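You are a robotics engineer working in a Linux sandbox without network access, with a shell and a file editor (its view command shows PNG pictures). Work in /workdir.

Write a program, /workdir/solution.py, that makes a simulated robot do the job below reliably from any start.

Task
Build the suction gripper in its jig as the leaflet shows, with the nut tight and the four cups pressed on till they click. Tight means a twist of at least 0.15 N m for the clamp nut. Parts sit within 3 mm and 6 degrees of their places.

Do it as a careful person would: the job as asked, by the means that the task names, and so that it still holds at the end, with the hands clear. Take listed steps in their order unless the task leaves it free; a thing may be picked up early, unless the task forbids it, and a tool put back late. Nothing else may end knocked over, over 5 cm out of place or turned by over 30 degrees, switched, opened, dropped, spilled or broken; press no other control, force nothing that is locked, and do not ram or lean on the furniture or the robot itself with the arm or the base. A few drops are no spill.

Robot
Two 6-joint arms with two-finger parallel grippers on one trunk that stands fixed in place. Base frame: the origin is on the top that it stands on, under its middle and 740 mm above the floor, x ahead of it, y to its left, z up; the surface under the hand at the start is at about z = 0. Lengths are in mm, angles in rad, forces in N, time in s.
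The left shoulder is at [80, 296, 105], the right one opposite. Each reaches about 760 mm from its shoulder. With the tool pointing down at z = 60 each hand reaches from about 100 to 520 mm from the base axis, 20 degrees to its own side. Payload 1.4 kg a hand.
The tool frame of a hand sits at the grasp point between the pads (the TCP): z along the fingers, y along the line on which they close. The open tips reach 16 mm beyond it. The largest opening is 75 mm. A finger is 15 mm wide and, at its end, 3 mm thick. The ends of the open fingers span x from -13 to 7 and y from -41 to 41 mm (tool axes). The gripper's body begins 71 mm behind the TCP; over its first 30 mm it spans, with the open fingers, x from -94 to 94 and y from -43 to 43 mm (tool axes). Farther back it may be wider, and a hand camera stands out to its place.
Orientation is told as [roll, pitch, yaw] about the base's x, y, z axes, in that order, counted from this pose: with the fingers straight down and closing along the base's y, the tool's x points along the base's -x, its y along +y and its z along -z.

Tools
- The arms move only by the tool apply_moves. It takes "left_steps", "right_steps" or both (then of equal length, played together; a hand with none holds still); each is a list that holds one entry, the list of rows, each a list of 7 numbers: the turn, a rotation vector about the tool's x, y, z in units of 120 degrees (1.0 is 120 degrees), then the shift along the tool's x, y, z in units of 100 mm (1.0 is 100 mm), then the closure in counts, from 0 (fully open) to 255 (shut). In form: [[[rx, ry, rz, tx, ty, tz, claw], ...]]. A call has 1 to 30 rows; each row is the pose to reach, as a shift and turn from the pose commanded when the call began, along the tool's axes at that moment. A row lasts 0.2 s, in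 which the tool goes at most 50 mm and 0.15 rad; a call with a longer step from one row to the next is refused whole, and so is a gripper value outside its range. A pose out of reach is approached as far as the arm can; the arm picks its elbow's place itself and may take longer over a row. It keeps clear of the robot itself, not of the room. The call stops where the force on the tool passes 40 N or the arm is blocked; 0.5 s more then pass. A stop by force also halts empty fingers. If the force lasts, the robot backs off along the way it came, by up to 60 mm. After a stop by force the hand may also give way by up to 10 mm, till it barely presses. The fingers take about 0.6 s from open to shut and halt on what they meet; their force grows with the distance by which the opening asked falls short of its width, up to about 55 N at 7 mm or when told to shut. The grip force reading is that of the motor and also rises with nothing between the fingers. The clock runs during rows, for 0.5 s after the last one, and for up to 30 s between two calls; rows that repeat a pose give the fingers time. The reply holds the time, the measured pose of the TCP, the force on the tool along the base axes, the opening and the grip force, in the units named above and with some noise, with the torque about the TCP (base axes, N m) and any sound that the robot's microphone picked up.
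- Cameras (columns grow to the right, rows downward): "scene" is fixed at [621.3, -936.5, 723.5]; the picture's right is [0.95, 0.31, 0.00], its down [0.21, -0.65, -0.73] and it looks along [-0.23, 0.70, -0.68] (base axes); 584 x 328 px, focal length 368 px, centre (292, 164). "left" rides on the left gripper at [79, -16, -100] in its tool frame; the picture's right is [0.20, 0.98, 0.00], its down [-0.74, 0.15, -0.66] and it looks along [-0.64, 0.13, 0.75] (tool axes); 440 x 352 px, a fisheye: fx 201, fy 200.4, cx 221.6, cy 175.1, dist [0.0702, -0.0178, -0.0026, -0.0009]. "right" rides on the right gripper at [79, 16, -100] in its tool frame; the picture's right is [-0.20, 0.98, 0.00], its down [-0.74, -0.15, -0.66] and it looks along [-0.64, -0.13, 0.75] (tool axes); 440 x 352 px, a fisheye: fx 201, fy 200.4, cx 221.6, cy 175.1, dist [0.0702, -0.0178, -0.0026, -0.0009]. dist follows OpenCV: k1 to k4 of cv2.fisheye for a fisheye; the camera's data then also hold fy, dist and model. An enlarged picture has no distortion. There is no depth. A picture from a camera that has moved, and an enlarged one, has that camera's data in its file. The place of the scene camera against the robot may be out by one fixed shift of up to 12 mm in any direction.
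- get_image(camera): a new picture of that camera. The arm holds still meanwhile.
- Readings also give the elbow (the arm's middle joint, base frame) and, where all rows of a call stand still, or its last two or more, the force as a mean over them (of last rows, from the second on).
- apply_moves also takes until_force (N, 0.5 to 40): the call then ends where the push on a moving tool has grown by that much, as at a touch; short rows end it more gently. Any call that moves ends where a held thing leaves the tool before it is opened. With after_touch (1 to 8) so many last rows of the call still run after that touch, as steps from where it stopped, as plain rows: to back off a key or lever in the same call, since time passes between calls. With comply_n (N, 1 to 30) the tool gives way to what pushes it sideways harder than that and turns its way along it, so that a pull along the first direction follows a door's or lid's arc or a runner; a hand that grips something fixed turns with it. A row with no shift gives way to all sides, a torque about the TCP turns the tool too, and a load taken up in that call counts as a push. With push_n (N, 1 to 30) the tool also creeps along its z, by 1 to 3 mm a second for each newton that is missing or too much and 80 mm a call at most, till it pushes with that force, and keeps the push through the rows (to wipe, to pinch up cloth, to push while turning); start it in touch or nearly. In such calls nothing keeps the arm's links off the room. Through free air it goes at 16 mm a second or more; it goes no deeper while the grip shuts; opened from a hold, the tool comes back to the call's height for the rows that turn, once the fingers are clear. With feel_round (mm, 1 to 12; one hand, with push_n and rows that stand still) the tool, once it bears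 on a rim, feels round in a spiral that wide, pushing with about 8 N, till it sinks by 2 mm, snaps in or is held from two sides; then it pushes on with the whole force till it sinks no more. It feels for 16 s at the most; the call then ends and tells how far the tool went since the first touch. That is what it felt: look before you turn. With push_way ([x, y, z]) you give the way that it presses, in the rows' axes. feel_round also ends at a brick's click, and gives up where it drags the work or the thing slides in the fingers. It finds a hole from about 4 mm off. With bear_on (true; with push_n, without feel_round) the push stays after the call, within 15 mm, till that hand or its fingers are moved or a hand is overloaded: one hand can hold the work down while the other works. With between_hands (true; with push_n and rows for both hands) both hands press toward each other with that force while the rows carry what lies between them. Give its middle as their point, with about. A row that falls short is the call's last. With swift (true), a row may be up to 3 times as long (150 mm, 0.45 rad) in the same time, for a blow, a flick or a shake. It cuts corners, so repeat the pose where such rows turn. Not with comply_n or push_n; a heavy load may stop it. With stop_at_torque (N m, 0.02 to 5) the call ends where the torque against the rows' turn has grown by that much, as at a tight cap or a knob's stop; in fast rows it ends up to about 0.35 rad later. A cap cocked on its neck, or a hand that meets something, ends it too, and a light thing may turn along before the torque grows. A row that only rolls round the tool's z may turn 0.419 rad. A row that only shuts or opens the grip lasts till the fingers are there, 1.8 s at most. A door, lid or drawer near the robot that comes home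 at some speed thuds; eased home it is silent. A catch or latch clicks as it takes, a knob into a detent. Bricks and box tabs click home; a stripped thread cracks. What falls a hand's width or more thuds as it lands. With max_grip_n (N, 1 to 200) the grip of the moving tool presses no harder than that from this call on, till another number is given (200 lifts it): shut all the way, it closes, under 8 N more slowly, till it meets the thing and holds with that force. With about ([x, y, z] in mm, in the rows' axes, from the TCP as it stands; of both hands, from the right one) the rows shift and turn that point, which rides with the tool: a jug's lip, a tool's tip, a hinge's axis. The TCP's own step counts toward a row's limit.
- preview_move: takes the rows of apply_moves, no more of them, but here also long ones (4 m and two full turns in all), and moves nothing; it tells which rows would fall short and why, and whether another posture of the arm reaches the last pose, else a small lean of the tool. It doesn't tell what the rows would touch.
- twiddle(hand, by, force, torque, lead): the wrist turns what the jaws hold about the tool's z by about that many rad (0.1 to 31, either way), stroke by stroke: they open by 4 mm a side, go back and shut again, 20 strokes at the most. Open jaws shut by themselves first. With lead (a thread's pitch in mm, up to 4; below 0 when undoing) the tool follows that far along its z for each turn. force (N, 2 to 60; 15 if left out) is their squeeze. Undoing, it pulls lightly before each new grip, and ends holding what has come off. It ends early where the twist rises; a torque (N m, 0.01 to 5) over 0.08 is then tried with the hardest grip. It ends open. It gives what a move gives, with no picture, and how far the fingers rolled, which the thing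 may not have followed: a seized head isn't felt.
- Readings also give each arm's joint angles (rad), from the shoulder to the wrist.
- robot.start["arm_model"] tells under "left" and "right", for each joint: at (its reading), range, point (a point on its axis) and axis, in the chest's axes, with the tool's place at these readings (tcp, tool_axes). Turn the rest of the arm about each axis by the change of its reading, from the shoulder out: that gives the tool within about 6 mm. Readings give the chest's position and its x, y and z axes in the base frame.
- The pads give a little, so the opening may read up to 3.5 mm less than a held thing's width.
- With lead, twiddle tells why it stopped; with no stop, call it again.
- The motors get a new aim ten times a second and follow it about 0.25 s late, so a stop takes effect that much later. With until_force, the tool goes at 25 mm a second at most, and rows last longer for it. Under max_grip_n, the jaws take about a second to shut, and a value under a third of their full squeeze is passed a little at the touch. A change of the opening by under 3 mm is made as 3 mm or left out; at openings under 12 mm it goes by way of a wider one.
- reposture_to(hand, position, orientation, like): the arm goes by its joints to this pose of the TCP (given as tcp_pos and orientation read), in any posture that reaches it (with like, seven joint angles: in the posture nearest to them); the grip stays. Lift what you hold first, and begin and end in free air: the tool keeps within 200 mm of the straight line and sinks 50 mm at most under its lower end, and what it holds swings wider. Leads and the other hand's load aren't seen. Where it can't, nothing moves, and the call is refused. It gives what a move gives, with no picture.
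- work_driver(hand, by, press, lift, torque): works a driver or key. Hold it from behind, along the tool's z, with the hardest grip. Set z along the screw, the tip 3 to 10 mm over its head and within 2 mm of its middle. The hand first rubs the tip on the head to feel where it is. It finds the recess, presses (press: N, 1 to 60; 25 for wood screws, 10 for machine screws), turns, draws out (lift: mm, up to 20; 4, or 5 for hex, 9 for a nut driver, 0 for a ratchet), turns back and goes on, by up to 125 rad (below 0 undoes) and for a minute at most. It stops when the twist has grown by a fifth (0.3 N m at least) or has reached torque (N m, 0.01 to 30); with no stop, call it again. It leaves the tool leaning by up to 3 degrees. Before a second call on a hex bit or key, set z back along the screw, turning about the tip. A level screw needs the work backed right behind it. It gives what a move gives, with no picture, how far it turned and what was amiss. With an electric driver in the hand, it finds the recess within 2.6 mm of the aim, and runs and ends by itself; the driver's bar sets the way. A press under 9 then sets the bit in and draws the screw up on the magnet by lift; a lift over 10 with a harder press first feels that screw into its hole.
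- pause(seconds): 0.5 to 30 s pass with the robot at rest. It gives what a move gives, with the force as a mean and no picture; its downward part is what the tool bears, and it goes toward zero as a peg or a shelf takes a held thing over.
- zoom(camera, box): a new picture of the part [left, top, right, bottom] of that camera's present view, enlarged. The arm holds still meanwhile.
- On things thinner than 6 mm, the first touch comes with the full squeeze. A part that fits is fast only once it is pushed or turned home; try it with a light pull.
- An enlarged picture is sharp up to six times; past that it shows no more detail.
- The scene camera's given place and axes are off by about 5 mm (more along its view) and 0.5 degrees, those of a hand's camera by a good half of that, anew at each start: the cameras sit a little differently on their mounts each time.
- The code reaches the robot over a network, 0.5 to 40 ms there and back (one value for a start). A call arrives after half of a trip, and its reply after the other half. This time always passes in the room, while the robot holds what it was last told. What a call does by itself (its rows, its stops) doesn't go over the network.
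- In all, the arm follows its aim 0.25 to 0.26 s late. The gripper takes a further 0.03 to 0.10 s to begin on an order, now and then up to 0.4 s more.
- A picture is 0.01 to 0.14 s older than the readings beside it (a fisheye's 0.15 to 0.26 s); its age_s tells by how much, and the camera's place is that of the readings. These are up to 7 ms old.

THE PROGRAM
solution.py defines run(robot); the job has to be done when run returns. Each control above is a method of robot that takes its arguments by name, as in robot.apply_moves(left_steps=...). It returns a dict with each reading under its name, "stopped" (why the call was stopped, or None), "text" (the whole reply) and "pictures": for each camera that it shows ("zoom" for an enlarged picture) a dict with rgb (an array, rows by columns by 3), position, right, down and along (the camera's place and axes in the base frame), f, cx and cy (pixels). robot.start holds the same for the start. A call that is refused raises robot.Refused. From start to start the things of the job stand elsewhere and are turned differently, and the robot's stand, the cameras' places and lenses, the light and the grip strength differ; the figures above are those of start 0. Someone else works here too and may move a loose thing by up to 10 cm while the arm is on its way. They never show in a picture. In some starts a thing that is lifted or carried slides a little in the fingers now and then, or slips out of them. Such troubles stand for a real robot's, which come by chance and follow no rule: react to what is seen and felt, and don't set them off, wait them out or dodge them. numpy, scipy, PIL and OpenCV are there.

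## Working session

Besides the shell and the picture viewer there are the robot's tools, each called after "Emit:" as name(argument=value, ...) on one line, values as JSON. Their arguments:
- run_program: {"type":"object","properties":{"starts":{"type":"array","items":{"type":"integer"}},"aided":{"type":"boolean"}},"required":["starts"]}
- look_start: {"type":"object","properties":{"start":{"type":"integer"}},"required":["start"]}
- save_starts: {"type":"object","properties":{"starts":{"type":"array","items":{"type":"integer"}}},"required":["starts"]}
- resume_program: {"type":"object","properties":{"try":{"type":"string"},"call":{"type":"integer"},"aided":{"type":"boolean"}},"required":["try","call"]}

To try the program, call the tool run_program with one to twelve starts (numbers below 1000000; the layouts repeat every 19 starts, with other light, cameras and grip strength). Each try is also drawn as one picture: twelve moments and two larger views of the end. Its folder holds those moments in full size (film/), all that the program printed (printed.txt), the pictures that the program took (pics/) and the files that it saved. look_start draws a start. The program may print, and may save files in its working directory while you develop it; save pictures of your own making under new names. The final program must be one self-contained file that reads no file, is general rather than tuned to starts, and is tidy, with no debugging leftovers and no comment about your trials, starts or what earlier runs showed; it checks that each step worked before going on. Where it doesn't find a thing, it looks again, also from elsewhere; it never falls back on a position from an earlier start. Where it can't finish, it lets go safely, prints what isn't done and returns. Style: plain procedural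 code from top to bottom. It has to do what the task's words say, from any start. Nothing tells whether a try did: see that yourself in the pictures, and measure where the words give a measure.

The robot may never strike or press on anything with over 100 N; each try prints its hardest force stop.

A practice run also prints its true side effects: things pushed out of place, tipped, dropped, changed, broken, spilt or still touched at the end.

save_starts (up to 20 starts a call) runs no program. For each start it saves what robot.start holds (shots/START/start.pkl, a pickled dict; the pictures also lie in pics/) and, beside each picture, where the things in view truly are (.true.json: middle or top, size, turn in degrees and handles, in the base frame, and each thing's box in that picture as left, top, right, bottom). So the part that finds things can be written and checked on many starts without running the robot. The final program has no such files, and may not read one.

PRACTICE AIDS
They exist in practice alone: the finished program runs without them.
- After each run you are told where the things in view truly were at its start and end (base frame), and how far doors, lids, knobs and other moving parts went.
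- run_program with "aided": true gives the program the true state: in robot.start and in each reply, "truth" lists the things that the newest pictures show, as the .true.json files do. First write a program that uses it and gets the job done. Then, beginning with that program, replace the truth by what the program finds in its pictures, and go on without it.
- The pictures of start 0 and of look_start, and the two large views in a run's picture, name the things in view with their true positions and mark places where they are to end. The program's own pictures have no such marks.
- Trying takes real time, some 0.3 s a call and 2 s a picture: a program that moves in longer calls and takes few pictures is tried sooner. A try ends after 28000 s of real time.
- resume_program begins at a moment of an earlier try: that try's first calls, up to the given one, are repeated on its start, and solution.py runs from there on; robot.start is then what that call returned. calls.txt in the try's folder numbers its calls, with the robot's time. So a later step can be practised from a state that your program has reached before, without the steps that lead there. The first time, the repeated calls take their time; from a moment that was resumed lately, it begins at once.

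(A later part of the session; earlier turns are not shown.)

```bash
cd /workdir && cat src/50_survey.py; cat build.py dev/debug.py dev/t_survey.py dev/mock.py dev/lib.py dev/scenes.py
```

```text
# ------------------------------------------------------------------ looking

STOCK = {"hub": 1, "stem": 4, "long arm": 1, "short arm": 1, "ejector": 1, "nut": 1, "spring": 4, "cup": 4}
TABLE_MIDDLE, TABLE_REACH = np.array([350.0, 0.0]), 760


def things(kind=None, state=None):
    return [t for t in S["things"] if kind in (None, t["kind"]) and state in (None, t["state"])]


def add_thing(kind, pose, state="loose"):
    S["things"].append(dict(kind=kind, pose=pose, state=state))
    log("add", kind, vector(pose)[:3], np.degrees(yaw_of(pose)))  # dev
    return S["things"][-1]


def on_table(T):
    """The same pose, level and with the table at its proper height."""
    return upright(T[0, 3], T[1, 3], yaw_of(T))


def nearest_twin(kind, T, like):
    """Of the poses in which a thing looks the same as at T, the one nearest to another."""
    spin, folds = yaw_of(inv(T) @ like), KINDS[kind]["folds"]
    return T @ turn(2, spin - wrap(spin, 2 * np.pi / folds) if folds else spin)


def bodies(camera, but=(), margin=None):
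    """All that a camera may see, as (shape, pose); with a margin, as hulls that are so much too big."""
    found = []
    for thing in S["things"]:
        about = KINDS[thing["kind"]]
        if thing["state"] != "held" and not any(thing is b for b in but):
            found.append((about["shape"] if margin is None else filled(about["hulls"], margin), thing["pose"]))
    for hand in HANDS:
        arm = S[hand]
        found.append((fingers(arm["gap"]), tool_at(hand)) if hand == camera else (filled(arm_hulls(hand), 8), np.eye(4)))
        if arm["load"] and not any(arm["load"] is b for b in but):
            found.append((KINDS[arm["load"]["kind"]]["shape"], tool_at(hand) @ arm["grip"]))
    return found


def peek(hand, points, margin=10.0):
    """An enlarged picture from a hand's camera that takes in the points and so many mm round them."""
    arm = S[hand]
    pose, lens = tool_at(hand) @ arm["lens"], arm["fisheye"]
    local = moved(inv(pose), np.reshape(points, (-1, 3)))
    uv, extra = project(lens, local), (margin * lens["f"] / norm(local))[:, None]
    limit = np.array(lens["size"])
    low, high = np.clip((uv - extra).min(0), 0, limit), np.clip((uv + extra).max(0), 0, limit)
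    side = np.clip((high - low).max(), 60, 300)
    corner = np.clip((low + high - side) / 2, 0, limit - side)
    reply = S["robot"].zoom(camera=hand, box=[int(v) for v in (*corner, *(corner + side))])
    return prepared(reply["pictures"]["zoom"], pose)


def corners_of(kind, T):
    signs = np.array(list(itertools.product((-1, 1), repeat=3)))
    return np.vstack([moved(T @ frame, signs * half) for frame, half, _ in KINDS[kind]["hulls"]])


def scene_picture():
    """The scene camera's view of the table at four times its size, pieced together."""
    whole = prepared(S["robot"].get_image(camera="scene")["pictures"]["scene"])
    width, height = np.array(whole["size"]) // 4
    rgb = cv2.resize(whole["rgb"][:4 * height, :4 * width].astype(np.float32), None, fx=4, fy=4)
    spots = pixels(whole, table_spots(40))
    for i, j in np.unique((spots[inside(whole, spots, 0)] // [width, height]).astype(int).clip(0, 3), axis=0):
        box = [int(v) for v in (i * width, j * height, (i + 1) * width, (j + 1) * height)]
        tile = cv2.resize(S["robot"].zoom(camera="scene", box=box)["pictures"]["zoom"]["rgb"], (4 * width, 4 * height))
        area = rgb[4 * box[1]:4 * box[3], 4 * box[0]:4 * box[2]]
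        area[:] = tile * (area.mean((0, 1)) / tile.mean((0, 1)))
    picture = prepared(dict(whole, rgb=rgb, f=4 * whole["f"], cx=4 * whole["cx"], cy=4 * whole["cy"]))
    return dict(picture, pose=S["scene error"] @ picture["told"])


def table_spots(step):
    """Spots on the table that a hand can reach."""
    spots = np.stack(np.meshgrid(np.arange(-60, 800, step), np.arange(-720, 721, step), 0.0), -1).reshape(-1, 3)
    reach = np.array([norm(spots[:, :2] - S[hand]["base"][:2]) for hand in HANDS]).min(0)
    return spots[(reach > 110) & (reach < 740)]


def parked(hand, swing):
    return np.array([swing * np.sign(S[hand]["base"][1]), -0.25, 1.85, 1.4, 0, 0])


def park_swings(hand):
    """The swings at which an arm can wait, those that hide least from the scene camera first."""
    whole, spots = S["scene"], table_spots(25)
    weight, swings = np.exp(-(norm(spots[:, :2] - [330, 0]) / 350) ** 2), np.array([0.9, 1.2, 1.5, 1.9, 2.3])
    seen = [weight @ sampled(open_view(whole, [(filled(arm_hulls(hand, parked(hand, swing))), np.eye(4))]), pixels(whole, spots))
            for swing in swings]
    return swings[np.argsort(-np.array(seen) / weight.sum() + 0.02 * np.abs(swings - 1.5))]


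def draw_back(hand, swing):
    """Folds an arm and swings it aside; nothing on the table has to be known for that."""
    folded = parked(hand, swing)
    return follow(hand, spaced(hand, [S[hand]["links"], np.r_[S[hand]["links"][0], folded[1:]], folded], 38, 0.115), 75)


def find_jig_and_leaflet():
    """Finds both in the scene camera's view, and levels that camera by the jig. Returns the picture."""
    for choice in range(4):
        for hand in HANDS:
            draw_back(hand, park_swings(hand)[choice])
        picture = scene_picture()
        if not things("jig"):
            found = find(picture, "jig", TABLE_MIDDLE, 450, bodies("scene", margin=8), sureness=12)
            log("jig", [f[:2] for f in found])  # dev
            if found and found[0][0] > 0.6:
                seen = fit_pose([picture], KINDS["jig"]["shape"], found[0][2], [5, 5, 8, 0.006, 0.006, 0.02], bodies("scene"))[0]
                jig = on_table(shift(0.5 * (at_height(picture, pixels(picture, seen[:3, 3]), 0) - seen[:3, 3])) @ seen)
                S["scene error"] = jig @ inv(seen)
                picture["pose"] = S["scene error"] @ picture["told"]
                S["jig"] = add_thing("jig", jig, "fixed")
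        if things("jig") and not things("leaflet"):
            find_leaflet(picture)
        if things("leaflet"):
            break
    return picture


def find_leaflet(picture):
    hiding = bodies("scene", margin=8)
    mask, shape, fits = open_view(picture, hiding), KINDS["leaflet"]["shape"], []
    for spot in blobs(picture, mask, "leaflet", TABLE_MIDDLE, TABLE_REACH, KINDS["leaflet"]["middle"][2])[:2]:
        facing = np.arctan2(spot[1], spot[0]) - np.pi / 2
        trials = [slide(picture, mask, "leaflet", upright(spot[0], spot[1], facing + yaw) @ shift(0, 26), 120)
                  for yaw in np.arange(-1.2, 1.21, 0.12)]
        for standing, T in sorted(trials, key=lambda trial: -trial[0])[:5]:
            for nudge in (-20, 0, 20):
                P, share = settle_on_table([picture], "leaflet", T @ shift(0, nudge), hiding, 25, 2)
                fits.append((share + slide(picture, mask, "leaflet", P, 0)[0], P))
    merit, T = max(fits, key=lambda fit: fit[0], default=(0, None))
    log("leaflet", merit, np.round(sorted([f[0] for f in fits])[::-1], 2))  # dev
    if merit > 0.65:
        add_thing("leaflet", on_table(T), "fixed")


def find_tray(picture, hiding):
    mask = open_view(picture, hiding)
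    for spot in blobs(picture, mask, "tray", TABLE_MIDDLE, TABLE_REACH, KINDS["tray"]["middle"][2])[:1]:
        standing, T = slide(picture, mask, "tray", upright(*spot[:2]), 30)
        if standing > 0.5:
            add_thing("tray", on_table(T), "fixed")


def sight_jig(hand, reach):
    """Measures the jig with a hand's camera for the fit of the arm's errors."""
    arm, jig = S[hand], S["jig"]
    picture = peek(hand, np.vstack([corners_of("jig", jig["pose"]), moved(tool_at(hand), [[0, 40, 0], [0, -40, 0]])]), reach)
    hiding, T = bodies(hand, but=[jig]), jig["pose"]
    if reach > 15:
        found = find(picture, "jig", T[:2, 3], 3 * reach, hiding, sureness=15)
        T = nearest_twin("jig", found[0][2], T) if found else T
    px = max(10 * scale_at(picture, T[:3, 3]), 6)
    T, share, count = fit_pose([picture], KINDS["jig"]["shape"], T, [20, 20, 20, 0.1, 0.1, 0.1], hiding, np.geomspace(px, 2.5, 5))
    log("sight jig", hand, round(share, 2), count, round(picture["f"]), vector(inv(jig["pose"]) @ T) * [1, 1, 1, 1000, 1000, 1000])  # dev
    show("jig", picture, [(KINDS["jig"]["shape"], T)], hiding)  # dev
    if share > 0.6 and count > 60:
        arm["sightings"].append((arm["q"], arm["slack"], [jig["pose"], inv(picture["pose"]) @ T]))
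        learn_errors(hand)
        return dict(picture, pose=jig["pose"] @ inv(T) @ picture["pose"])


def jig_views(hand, count):
    """Arm angles, as unlike as may be, from which the hand's camera has a good view of the jig."""
    jig, arm = S["jig"]["pose"], S[hand]
    bearing = np.arctan2(*(jig[:2, 3] - arm["base"][:2])[::-1])
    angles = S["dice"].uniform([-0.7, -0.5, 0.7, 0, -0.6, -1.5], [0.7, 1.2, 2.2, 1.45, 0.6, 1.5], (30000, 6)) + [bearing, 0, 0, 0, 0, 0]
    tools = tool_at(hand, angles)
    marks = moved(jig, [[x, y, 23] for x in (-120, 0, 120) for y in (-82, 0, 82)])
    sight = (marks - (tools @ arm["lens"])[:, None, :3, 3])
    local = sight @ tools[:, :3, :3]
    ahead, aside = np.arctan2(-local[..., 0], local[..., 2]), np.arctan2(np.abs(local[..., 1]), norm(local[..., ::2]))
    shown = ((ahead > 0) & (ahead < 0.6) & (aside < 0.6)).mean(1)
    far = max(300, norm(jig[:2, 3] - arm["base"][:2]) - 170)
    good = (shown > 0.6) & (norm(sight[:, 4]) < far) & (unit(sight[:, 4])[:, 2] < -0.55) & (tools[:, 2, 2] < -0.65)
    room, lowest = clearance(tools[good], gripper_balls(hand, 75), obstacles(hand), 60)
    angles, shown = angles[good][(room > 55) & (lowest > 110)], shown[good][(room > 55) & (lowest > 110)]
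    log("views", len(angles))  # dev
    views = [angles[np.argmax(shown - 0.1 * norm(angles[:, 4:]))]] if len(angles) else []
    while 0 < len(views) < count:
        views.append(angles[np.argmax(norm((angles[:, None] - views) * [2, 1.5, 1.5, 1.5, 1.5, 0.7]).min(1))])
    return views


def calibrate(hand, count):
    """Learns an arm's errors from views of the jig, and the seat of its camera from the fingers in those views."""
    arm, views, pictures = S[hand], jig_views(hand, count), []
    while views:
        view = views.pop(np.argmin(norm(np.array(views) - arm["links"])) if pictures else 0)
        if travel(hand, view, 75):
            picture = sight_jig(hand, 40 if len(pictures) < 2 else 15)
            pictures += [picture] if picture else []
    if len(pictures) < 3:
        return []
    own = [dict(picture, pose=arm["told lens"]) for picture in pictures]
    T, share, _ = fit_pose(own, fingers(75), np.eye(4), [3, 3, 3, 0.004, 0.004, 0.004], reaches=(14, 8, 4, 2.5), most=150)
    log("lens", hand, share, vector(T) * [1, 1, 1, 1000, 1000, 1000])  # dev
    show("lens", own[0], [(fingers(75), T)], [])  # dev
    arm["lens"] = inv(T) @ arm["told lens"]
    adopt(hand, arm["errors"])
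    return pictures


def label_side(pictures):
    """Turns the jig's axes, if need be, so that its label lies toward -x."""
    patch = np.stack(np.meshgrid(np.arange(-118, -30, 1.0), np.arange(-80, -50, 1.0), 23.0), -1)[:, :, 0]
    for picture in pictures[:3]:  # dev
        for spin in (0, np.pi):  # dev
            cv2.imwrite(f"label{S['count']}_{spin:.0f}.png", sampled(picture["rgb"], pixels(picture, moved(S["jig"]["pose"] @ turn(2, spin), patch))))  # dev
        S["count"] += 1  # dev


def missing():
    return [kind for kind, count in STOCK.items() if len(things(kind)) < count]


def take_stock(camera, picture, centre, reach):
    """Adds the missing parts that a picture shows."""
    if not things("tray"):
        find_tray(picture, bodies(camera, margin=4))
    for kind in sorted(missing(), key=lambda kind: KINDS[kind]["tint"] not in HUES):
        lacking = STOCK[kind] - len(things(kind))
        found = find(picture, kind, centre, reach, bodies(camera, margin=2), most=lacking, sureness=3)
        log("stock", camera, kind, [(round(float(a), 2), round(float(b), 2), *T[:2, 3].round().astype(int).tolist()) for a, b, T in found])  # dev
        for share, _, T in found:
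            if share > 0.6 and len(things(kind)) < STOCK[kind] and is_free(kind, T):
                add_thing(kind, on_table(T))


def is_free(kind, T):
    """Whether a thing could stand there, beside all else that is known."""
    centre = moved(T, KINDS[kind]["middle"])[None]
    return all(distances(centre, one)[0] > 5 for one in obstacles("left"))


def lookouts(hand):
    """Arm angles from which a hand's camera overlooks a patch of the table, each with the middle of that patch."""
    base, found = S[hand]["base"], []
    for swing, reach in itertools.product(np.arange(-2.0, 2.01, 0.25), (210, 330, 450)):
        T = upright(base[0], base[1], swing) @ shift(reach, 0, 170) @ turn(1, -0.25 - 0.3 * (reach > 400)) @ DOWN
        q, camera = angles_for(hand, T), T @ S[hand]["lens"]
        ray = T[:3, :3] @ [-0.25, 0, 1]
        if in_range(q):
            found.append((q, T, camera[:3, 3] - ray * camera[2, 3] / ray[2]))
    room, _ = clearance(np.array([T for _, T, _ in found]), gripper_balls(hand, 75), obstacles(hand), 50)
    return [(hand, q, middle) for (q, _, middle), free in zip(found, room) if free > 40]


def search():
    """Looks over the table with the hands' cameras, from one place after another, until no part is missing."""
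    spots = table_spots(25)
    worth = np.exp(-(norm(spots[:, :2] - [300, 0]) / 330) ** 2)
    for thing in things(state="fixed"):
        for T, half, rounding in KINDS[thing["kind"]]["hulls"]:
            worth[distances(spots + [0, 0, 10], (thing["pose"] @ T, half, rounding)) < 10] = 0
    for _ in range(24):
        if not missing():
            break
        choices = [view for hand in HANDS for view in lookouts(hand)]
        hand, q, middle = max(choices, key=lambda view: worth[norm(spots - view[2]) < 130].sum() * (1.3 if view[0] == S["working"] else 1))
        worth[norm(spots - middle) < 130] *= 0.15
        if make_room(hand) and travel(hand, q, 75):
            picture = peek(hand, middle, 150)
            log("search", hand, middle, missing())  # dev
            take_stock(hand, picture, middle[:2], 220)
    return not missing()


def make_room(hand):
    """Parks the other arm before this one sets to work."""
    other = HANDS[1 - HANDS.index(hand)]
    goal = parked(other, park_swings(other)[0])
    S["working"] = hand
    return norm(S[other]["links"] - goal) < 0.2 or travel(other, goal)


def begin(robot):
    S.update(robot=robot, things=[], heard="", working=None, dice=np.random.default_rng(0),
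             scene=prepared(robot.start["pictures"]["scene"]))
    S["scene error"] = np.eye(4)
    S["count"] = 0  # dev
    for hand in HANDS:
        shoulder = robot.start["arm_model"][hand]["point"]
        base = np.array([*shoulder[0][:2], robot.start["chest position"][2]])
        S[hand] = dict(base=base, slack=np.zeros(6), play=np.ones(6), claw=0, load=None, sightings=[],
                       fisheye=prepared(robot.start["pictures"][hand]))
    note(robot.start)
    for hand in HANDS:
        arm = S[hand]
        arm["lens"] = arm["told lens"] = inv(forward(hand, arm["q"])) @ arm["fisheye"]["told"]
        adopt(hand, np.zeros(len(DOUBT)))
    for hand in HANDS:
        reset_aim(hand)
    add_thing("mast", np.eye(4), "fixed")


def survey():
    """Finds all things and learns both arms' errors. Returns what stands in the way of the job, if anything."""
    picture = find_jig_and_leaflet()
    if not things("leaflet"):
        return "the jig or the leaflet was not found"
    take_stock("scene", picture, TABLE_MIDDLE, TABLE_REACH)
    S["main"] = min(HANDS, key=lambda hand: norm(S["jig"]["pose"][:2, 3] - S[hand]["base"][:2]))
    for hand in sorted(HANDS, key=lambda hand: hand == S["main"]):
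        make_room(hand)
        pictures = calibrate(hand, 9 if hand == S["main"] else 7)
        if not pictures:
            return "the %s arm could not be measured against the jig" % hand
    label_side(pictures)
    search()
import glob,sys,re
mode=sys.argv[1] if len(sys.argv)>1 else 'dev'
text=''.join(open(f).read() for f in sorted(glob.glob('/workdir/src/*.py')))
if mode=='final':
    text=''.join(l for l in text.splitlines(True) if not l.rstrip().endswith('# dev'))
else:
    text+=open('/workdir/dev/debug.py').read()
    for f in sys.argv[2:]: text+='\n\n'+open(f).read()
compile(text,'solution.py','exec')
open('/workdir/solution.py','w').write(text)
print(len(text.splitlines()),'lines')


np.set_printoptions(precision=2, suppress=True, linewidth=250)
import time, pickle
T0 = time.time()
def log(*a):
    with open("log.txt", "a") as f:
        print("%4.0f %4.0f #%d" % (time.time() - T0, S.get("t", 0), S.get("calls", 0)), *a, file=f)
def show(name, p, drawn, others=()):
    im = (255 * (np.clip(p["rgb"], 0, 255) / 255.) ** 0.65).astype(np.uint8)
    for i, (sh, T) in enumerate(drawn):
        pts, n, ch = outline(p, sh, T, list(others) + [b for j, b in enumerate(drawn) if j != i], 400)
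        if not len(pts): continue
        uv = pixels(p, moved(T, pts)); off, st = matches(p, uv, n, ch, 2.5)
        for u, o, s in zip(uv, off, st):
            cv2.circle(im, tuple((u * 16).round().astype(int)), 13, (0, 255, 0) if abs(o) < 1.2 and s > 1.8 else (255, 0, 255), -1, cv2.LINE_AA, 4)
    cv2.putText(im, "#%d %s" % (S.get("calls", 0), name), (4, 14), 0, .5, (255, 255, 0))
    cv2.imwrite("v%04d_%s.jpg" % (S.get("calls", 0), name.replace(" ", "_")), im[..., ::-1])
def checkpoint(name):
    pickle.dump({k: v for k, v in S.items() if k != "robot"}, open("state_%04d.pkl" % S.get("calls", 0), "wb"))
    log("checkpoint", name)
class Counted:
    def __init__(self, robot): self.robot = robot; self.start = robot.start; self.Refused = robot.Refused
    def __getattr__(self, name):
        def call(**k):
            r = getattr(self.robot, name)(**k)
            S["calls"] = S.get("calls", 0) + 1
            return r
        return call
def run(robot):
    begin(Counted(robot))
    print(survey(), missing())
    checkpoint('survey')
# kinematic stand-in for catching programming errors offline: python3 dev/mock.py LAYOUT
import sys,os,pickle,json,glob
os.makedirs('/tmp/mock',exist_ok=True); os.chdir('/tmp/mock'); os.system('rm -f /tmp/mock/*')
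exec(compile(open('/workdir/solution.py').read(),'/workdir/solution.py','exec'))
exec(open('/workdir/dev/scenes.py').read())
class Mock:
    class Refused(Exception): pass
    def __init__(m,s):
        m.start=pickle.load(open(f'/workdir/shots/{s}/start.pkl','rb')); m.t=0; m.T={}; m.gap={h:75 for h in HANDS}; m.K={}; m.held={}
        m.world=[[k,T] for k,T in pickle.load(open('/workdir/dev/worlds.pkl','rb'))[s%19]]
        for h in HANDS:
            T=np.eye(4); T[:3,:3]=Rotation.from_euler('xyz',m.start[h+'_orientation']).as_matrix(); m.T[h]=shift(m.start[h+'_tcp_pos'])@T@DOWN
            m.K[h]=inv(m.T[h])@prepared(m.start['pictures'][h])['told']
    def reply(m):
        r=dict(stopped=None,text='',t=m.t)
        for h,side in zip(HANDS,(-1,1)):
            q=inverse(h,m.T[h]); assert in_range(q,-0.07),q
            r.update({h+'_tcp_pos':m.T[h][:3,3],h+'_orientation':Rotation.from_matrix((m.T[h]@DOWN)[:3,:3]).as_euler('xyz'),h+'_finger_gap':round(m.gap[h]),h+'_wrist_force':[0,0,0],
              h+'_joint angles':np.insert(q*[side,1,1,1,side,side]+[0,0,0,0,np.pi/2,0],2,0),h+'_grasp_force':0,h+'_ft_torque':[0,0,0]})
        return r
    def reposture_to(m,**k): return m.reply()
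    def pause(m,**k): return m.reply()
    def twiddle(m,**k): return dict(m.reply(),text='the twist rose')
    def apply_moves(m,**k):
        for h in HANDS:
            if h+'_steps' in k:
                rows=np.array(k[h+'_steps'][0]); assert len(rows)<=30
                P=[np.eye(4)]+[motion(np.r_[r[3:6]*100,r[:3]*np.radians(120)]) for r in rows]
                for a,b in zip(P,P[1:]): v=vector(inv(a)@b); assert norm(v[:3])<=50 and norm(v[3:])<=.15,v
                m.T[h]=m.T[h]@P[-1]; m.t+=.2*len(rows)+.5; gap=75*(1-rows[-1][6]/255)
                if h in m.held:
                    w,G,width=m.held[h]; w[1]=m.T[h]@G
                    if gap>width+2: del m.held[h]
                    else: gap=width
                elif gap<m.gap[h]:
                    for w in m.world:
                        if w[0] in GRIPS and gap<GRIPS[w[0]]['width'] and any(distances(moved(m.T[h],[[0,0,8]]),(w[1]@T,a,b))[0]<1 for T,a,b in KINDS[w[0]]['hulls']):
                            gap=GRIPS[w[0]]['width']; m.held[h]=(w,inv(m.T[h])@w[1],gap)
                m.gap[h]=gap
        return m.reply()
    def render(m,p,pose,size):
        p=dict(p,position=pose[:3,3],right=pose[:3,0],down=pose[:3,1],along=pose[:3,2],pose=pose)
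        uv=np.stack(np.meshgrid(np.arange(size[0]),np.arange(size[1])),-1).astype(float)
        B=[(KINDS[k]['shape'],T) for k,T in m.world]+[(fingers(m.gap[h]),m.T[h]) for h in HANDS]
        for k,T in m.world:
            if k=='leaflet': B.append(([s for i in range(-4,5) for j in range(6) for s in block(i*44-12,i*44+12,15+j*46,45+j*46,0,.1,BLACK,frame=SHEET)],T))
            if k=='spring': B.append((sum([turned([(7.9,z),(7.9,z+2)],BLACK,n=12) for z in range(3,22,4)],[]),T))
        rays=rays_through(p,uv).reshape(-1,3); c=cast(pose[:3,3],rays,B)[1]
        p['rgb']=cv2.GaussianBlur(c.reshape(size[1],size[0],3),(0,0),.6).astype(np.uint8); del p['pose']; return p
    def get_image(m,camera):
        p=m.start['pictures'][camera]; return dict(pictures={camera:m.render(p,prepared(p)['told'],(584,328))})
    def zoom(m,camera,box):
        p=m.start['pictures'][camera]; l,t,r,b=box
        if camera=='scene':
            k=584/(r-l); return dict(pictures=dict(zoom=m.render(dict(f=p['f']*k,cx=(p['cx']-l)*k,cy=(p['cy']-t)*k),prepared(p)['told'],(584,328))))
        xy=(np.array([[l,(t+b)/2],[r,(t+b)/2],[(l+r)/2,t],[(l+r)/2,b]])-[p['cx'],p['cy']])/p['f']; a=norm(xy)[:,None]; xy=xy/a*np.tan(np.minimum(a/(1+.06*a*a),1.1))
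        f=440/np.ptp(xy,axis=0).max(); c=220-f*(xy.min(0)+xy.max(0))/2
        return dict(pictures=dict(zoom=m.render(dict(f=f,cx=c[0],cy=c[1]),m.T[camera]@m.K[camera],(440,440))))
GRIPS=globals().get('GRIPS',{})
run(Mock(int(sys.argv[1])))
import glob,pickle,json,sys,os,time
for _f in sorted(glob.glob('/workdir/src/*.py')): exec(compile(open(_f).read(),_f,'exec'))
def log(*a): print(*a)
def show(*a): pass
from PIL import Image
sys.path.insert(0,'/workdir/dev')
from mont import mont
np.set_printoptions(precision=2,suppress=True,linewidth=200)
for _h,_y in (('left',300),('right',-300)): S.setdefault(_h,{})['base']=np.array([60,_y,105.])
def loadpic(f):
    p=json.load(open(f[:-4]+'.json')); p['rgb']=np.array(Image.open(f).convert('RGB')); return prepared(p)
def gam(im): return (255*(im/255.)**0.65).astype(np.uint8)
def overlay(p,bodies,others=(),k=2):
    im=cv2.resize(gam(p['rgb']),None,fx=k,fy=k,interpolation=cv2.INTER_CUBIC)
    for i,(sh,T) in enumerate(bodies):
        pts,n,ch=outline(p,sh,T,list(others)+[b for j,b in enumerate(bodies) if j!=i],2000)
        if not len(pts): continue
        uv=pixels(p,moved(T,pts)); off,st=matches(p,uv,n,ch,2.5)
        for u,o,s in zip(uv,off,st):
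            cv2.circle(im,tuple((((u+.5)*k-.5)*16).round().astype(int)),20,(0,255,0) if abs(o)<1.2 and s>1.8 else (255,0,255),-1,cv2.LINE_AA,4)
    return im
def readT(r,h):
    T=np.eye(4); T[:3,:3]=Rotation.from_euler('xyz',r[h+'_orientation']).as_matrix()
    return shift(r[h+'_tcp_pos'])@T@DOWN
def cost(views,reach=3):
    tot=0;n=0
    for p,sh,T,others in views:
        pts,nr,ch=outline(p,sh,T,others,2000)
        if not len(pts): continue
        off,st=matches(p,pixels(p,moved(T,pts)),nr,ch,reach)
        tot+=np.sum(np.where(st>1.5,1-np.exp(-(off/(reach/2.5))**2),1)); n+=len(pts)
    return tot/n
def descend(f,x,steps,rounds=6,shrink=.6):
    x=np.array(x,float); steps=np.array(steps,float)*np.ones(len(x)); best=f(x)
    for r in range(rounds):
        for i in range(len(x)):
            if not steps[i]: continue
            for s in (1,-1):
                moved_=False
                while True:
                    y=x.copy(); y[i]+=s*steps[i]; c=f(y)
                    if c<best: best,x,moved_=c,y,True
                    else: break
                if moved_: break
        steps*=shrink
    return x,best
exec(open('/workdir/dev/truth.py').read())
LAY=layouts()
NAME={'square hub':'hub','cup stem':'stem','long arm':'long arm','short arm':'short arm','vacuum ejector':'ejector','clamp nut':'nut','coil spring':'spring','suction cup':'cup','assembly jig':'jig','leaflet':'leaflet','tennis ball':'tray'}
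def truthT(t): return upright(*t['centre'][:2],np.radians(t['yaw']))@shift(-4.5 if 'ejector' in t['name'] else 0,0,0)
def scene(s):
    d=pickle.load(open(f'/workdir/runs/012_start{s}/scene.pkl','rb'))
    big=d['big']['rgb'].astype(np.float32); full=d['full']['rgb'].astype(np.float32); H,W=full.shape[:2]
    for j in range(4):
        for i in range(4):
            t=big[j*H:(j+1)*H,i*W:(i+1)*W]; t*=full[j*H//4:(j+1)*H//4,i*W//4:(i+1)*W//4].mean((0,1))/t.mean((0,1))
    return prepared(dict(d['big'],rgb=np.clip(big,0,255).astype(np.uint8))),d['q']
```

```bash
cd /workdir && python3 build.py dev dev/t_survey.py
```

```text
1203 lines
```

Emit:
run_program(starts=[7,3,0,15])

```text
start 7: the program ran to its end; ended at 100 s after 55 calls; force stops 0; side effects: none; picture: runs/014_start7/film.png
truly, at the start (base frame, mm): square hub middle [265.0, 3.0, 35.0], turned -138.0 degrees; long arm middle [347.0, 30.0, 8.0], turned -44.0 degrees; short arm middle [583.0, -200.0, 11.0], turned -114.0 degrees; vacuum ejector middle [470.0, -363.0, 11.0], turned -35.0 degrees; cup stem middle [183.0, -180.0, 36.0], turned -143.0 degrees; coil spring middle [199.0, 152.0, 12.0], turned -23.0 degrees; cup stem middle [351.0, 83.0, 36.0], turned -66.0 degrees; cup stem middle [213.0, 73.0, 36.0], turned 90.0 degrees; coil spring middle [72.0, 132.0, 12.0], turned 66.0 degrees; cup stem middle [83.0, 20.0, 36.0], turned 157.0 degrees; clamp nut middle [501.0, -444.0, 9.0], turned 53.0 degrees; suction cup middle [415.0, -405.0, 16.0], turned 143.0 degrees; suction cup middle [610.0, -370.0, 16.0], turned 116.0 degrees; suction cup middle [461.0, -89.0, 16.0], turned -165.0 degrees; suction cup middle [553.0, -286.0, 16.0], turned -46.0 degrees; assembly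 jig middle [364.0, -202.0, 12.0], turned -45.0 degrees
truly, at the end (base frame, mm): square hub middle [265.0, 3.0, 35.0], turned -138.0 degrees; long arm middle [347.0, 30.0, 8.0], turned -44.0 degrees; short arm middle [583.0, -200.0, 11.0], turned -114.0 degrees; vacuum ejector middle [470.0, -363.0, 11.0], turned -35.0 degrees; cup stem middle [183.0, -180.0, 36.0], turned -143.0 degrees; coil spring middle [199.0, 152.0, 12.0], turned -23.0 degrees; cup stem middle [351.0, 83.0, 36.0], turned -66.0 degrees; cup stem middle [213.0, 73.0, 36.0], turned 90.0 degrees; coil spring middle [72.0, 132.0, 12.0], turned 66.0 degrees; cup stem middle [83.0, 20.0, 36.0], turned 157.0 degrees; coil spring middle [89.0, -96.0, 12.0], turned -141.0 degrees; clamp nut middle [501.0, -444.0, 9.0], turned 53.0 degrees; suction cup middle [415.0, -405.0, 16.0], turned 143.0 degrees; suction cup middle [610.0, -370.0, 16.0], turned 116.0 degrees; suction cup middle [461.0, -89.0, 16.0], turned -165.0 degrees; suction cup middle [553.0, -286.0, 16.0], turned -46.0 degrees
None []

start 3: the program ran to its end; ended at 190 s after 90 calls; force stops 0; side effects: none; picture: runs/014_start3/film.png
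truly, at the start (base frame, mm): long arm middle [467.0, -12.0, 8.0], turned -90.0 degrees; short arm middle [429.0, -361.0, 11.0], turned 98.0 degrees; vacuum ejector middle [202.0, -389.0, 11.0], turned 91.0 degrees; cup stem middle [442.0, -152.0, 36.0], turned -58.0 degrees; coil spring middle [514.0, 93.0, 12.0], turned -136.0 degrees; cup stem middle [302.0, -33.0, 36.0], turned 92.0 degrees; coil spring middle [266.0, 237.0, 12.0], turned 175.0 degrees; cup stem middle [282.0, 164.0, 36.0], turned 130.0 degrees; coil spring middle [358.0, 291.0, 12.0], turned -63.0 degrees; cup stem middle [218.0, 142.0, 36.0], turned -159.0 degrees; coil spring middle [380.0, -24.0, 12.0], turned -49.0 degrees; clamp nut middle [357.0, -465.0, 9.0], turned -100.0 degrees; suction cup middle [372.0, -534.0, 16.0], turned 8.0 degrees; suction cup middle [114.0, -510.0, 16.0], turned 74.0 degrees; suction cup middle [273.0, -621.0, 16.0], turned -56.0 degrees; suction cup middle [160.0, -312.0, 16.0], turned -15.0 degrees
truly, at the end (base frame, mm): long arm middle [467.0, -12.0, 8.0], turned -90.0 degrees; short arm middle [429.0, -361.0, 11.0], turned 98.0 degrees; vacuum ejector middle [202.0, -389.0, 11.0], turned 91.0 degrees; cup stem middle [442.0, -152.0, 36.0], turned -58.0 degrees; coil spring middle [514.0, 93.0, 12.0], turned -136.0 degrees; cup stem middle [302.0, -33.0, 36.0], turned 92.0 degrees; coil spring middle [266.0, 237.0, 12.0], turned 175.0 degrees; cup stem middle [282.0, 164.0, 36.0], turned 130.0 degrees; coil spring middle [358.0, 291.0, 12.0], turned -63.0 degrees; coil spring middle [380.0, -24.0, 12.0], turned -49.0 degrees; clamp nut middle [357.0, -465.0, 9.0], turned -100.0 degrees; suction cup middle [372.0, -534.0, 16.0], turned 8.0 degrees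; suction cup middle [114.0, -510.0, 16.0], turned 74.0 degrees; suction cup middle [273.0, -621.0, 16.0], turned -56.0 degrees; suction cup middle [160.0, -312.0, 16.0], turned -15.0 degrees; assembly jig middle [315.0, -200.0, 12.0], turned -90.0 degrees
None []

start 0: the program ran to its end; ended at 209 s after 105 calls; force stops 2, the hardest at 45 N; side effects: none; picture: runs/014_start0/film.png
truly, at the start (base frame, mm): square hub middle [162.0, -117.0, 35.0], turned -34.0 degrees; long arm middle [363.0, -3.0, 8.0], turned -36.0 degrees; short arm middle [590.0, -234.0, 11.0], turned 49.0 degrees; vacuum ejector middle [471.0, -349.0, 11.0], turned 50.0 degrees; cup stem middle [56.0, 81.0, 36.0], turned -105.0 degrees; coil spring middle [485.0, -137.0, 12.0], turned 60.0 degrees; cup stem middle [537.0, -258.0, 36.0], turned 105.0 degrees; coil spring middle [167.0, -193.0, 12.0], turned -180.0 degrees; cup stem middle [377.0, 142.0, 36.0], turned -15.0 degrees; coil spring middle [94.0, -60.0, 12.0], turned -48.0 degrees; cup stem middle [166.0, 111.0, 36.0], turned -2.0 degrees; coil spring middle [224.0, 133.0, 12.0], turned 84.0 degrees; clamp nut middle [606.0, -361.0, 9.0], turned 109.0 degrees; suction cup middle [680.0, -397.0, 16.0], turned -111.0 degrees; suction cup middle [493.0, -555.0, 16.0], turned 179.0 degrees; suction cup middle [705.0, -495.0, 16.0], turned -164.0 degrees
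truly, at the end (base frame, mm): square hub middle [162.0, -117.0, 35.0], turned -34.0 degrees; long arm middle [363.0, -3.0, 8.0], turned -36.0 degrees; short arm middle [590.0, -234.0, 11.0], turned 49.0 degrees; vacuum ejector middle [471.0, -349.0, 11.0], turned 50.0 degrees; cup stem middle [56.0, 81.0, 36.0], turned -105.0 degrees; coil spring middle [485.0, -137.0, 12.0], turned 60.0 degrees; cup stem middle [537.0, -258.0, 36.0], turned 105.0 degrees; coil spring middle [167.0, -193.0, 12.0], turned -180.0 degrees; cup stem middle [377.0, 142.0, 36.0], turned -15.0 degrees; coil spring middle [94.0, -60.0, 12.0], turned -48.0 degrees; cup stem middle [166.0, 111.0, 36.0], turned -2.0 degrees; coil spring middle [224.0, 133.0, 12.0], turned 84.0 degrees; clamp nut middle [606.0, -361.0, 9.0], turned 109.0 degrees; suction cup middle [680.0, -397.0, 16.0], turned -111.0 degrees; suction cup middle [493.0, -555.0, 16.0], turned 179.0 degrees; suction cup middle [705.0, -495.0, 16.0], turned -164.0 degrees
None ['spring']

start 15: the program ran to its end; ended at 218 s after 104 calls; force stops 0; side effects: none; picture: runs/014_start15/film.png
truly, at the start (base frame, mm): square hub middle [431.0, 250.0, 35.0], turned -111.0 degrees; long arm middle [408.0, 441.0, 8.0], turned -87.0 degrees; short arm middle [399.0, 114.0, 11.0], turned -171.0 degrees; vacuum ejector middle [396.0, -171.0, 11.0], turned 150.0 degrees; cup stem middle [136.0, 369.0, 36.0], turned -175.0 degrees; coil spring middle [456.0, 526.0, 12.0], turned -17.0 degrees; cup stem middle [201.0, 753.0, 36.0], turned 127.0 degrees; coil spring middle [332.0, 723.0, 12.0], turned -27.0 degrees; cup stem middle [191.0, 571.0, 36.0], turned -20.0 degrees; coil spring middle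 [269.0, 592.0, 12.0], turned 180.0 degrees; cup stem middle [286.0, 641.0, 36.0], turned -24.0 degrees; coil spring middle [351.0, 448.0, 12.0], turned -10.0 degrees; clamp nut middle [165.0, -117.0, 9.0], turned 162.0 degrees; suction cup middle [69.0, 142.0, 16.0], turned 114.0 degrees; suction cup middle [253.0, -21.0, 16.0], turned -146.0 degrees; suction cup middle [233.0, -201.0, 16.0], turned -84.0 degrees
truly, at the end (base frame, mm): square hub middle [431.0, 250.0, 35.0], turned -111.0 degrees; long arm middle [408.0, 441.0, 8.0], turned -87.0 degrees; short arm middle [399.0, 114.0, 11.0], turned -171.0 degrees; cup stem middle [136.0, 369.0, 36.0], turned -175.0 degrees; coil spring middle [456.0, 526.0, 12.0], turned -17.0 degrees; cup stem middle [201.0, 753.0, 36.0], turned 127.0 degrees; coil spring middle [332.0, 723.0, 12.0], turned -27.0 degrees; cup stem middle [191.0, 571.0, 36.0], turned -20.0 degrees; coil spring middle [269.0, 592.0, 12.0], turned 180.0 degrees; cup stem middle [286.0, 641.0, 36.0], turned -24.0 degrees; coil spring middle [351.0, 448.0, 12.0], turned -10.0 degrees; clamp nut middle [165.0, -117.0, 9.0], turned 162.0 degrees; suction cup middle [69.0, 142.0, 16.0], turned 114.0 degrees; suction cup middle [233.0, -201.0, 16.0], turned -84.0 degrees; assembly jig middle [265.0, 250.0, 12.0], turned -90.0 degrees; leaflet middle [609.0, 209.0, 133.0], turned -91.0 degrees
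None ['stem']
```

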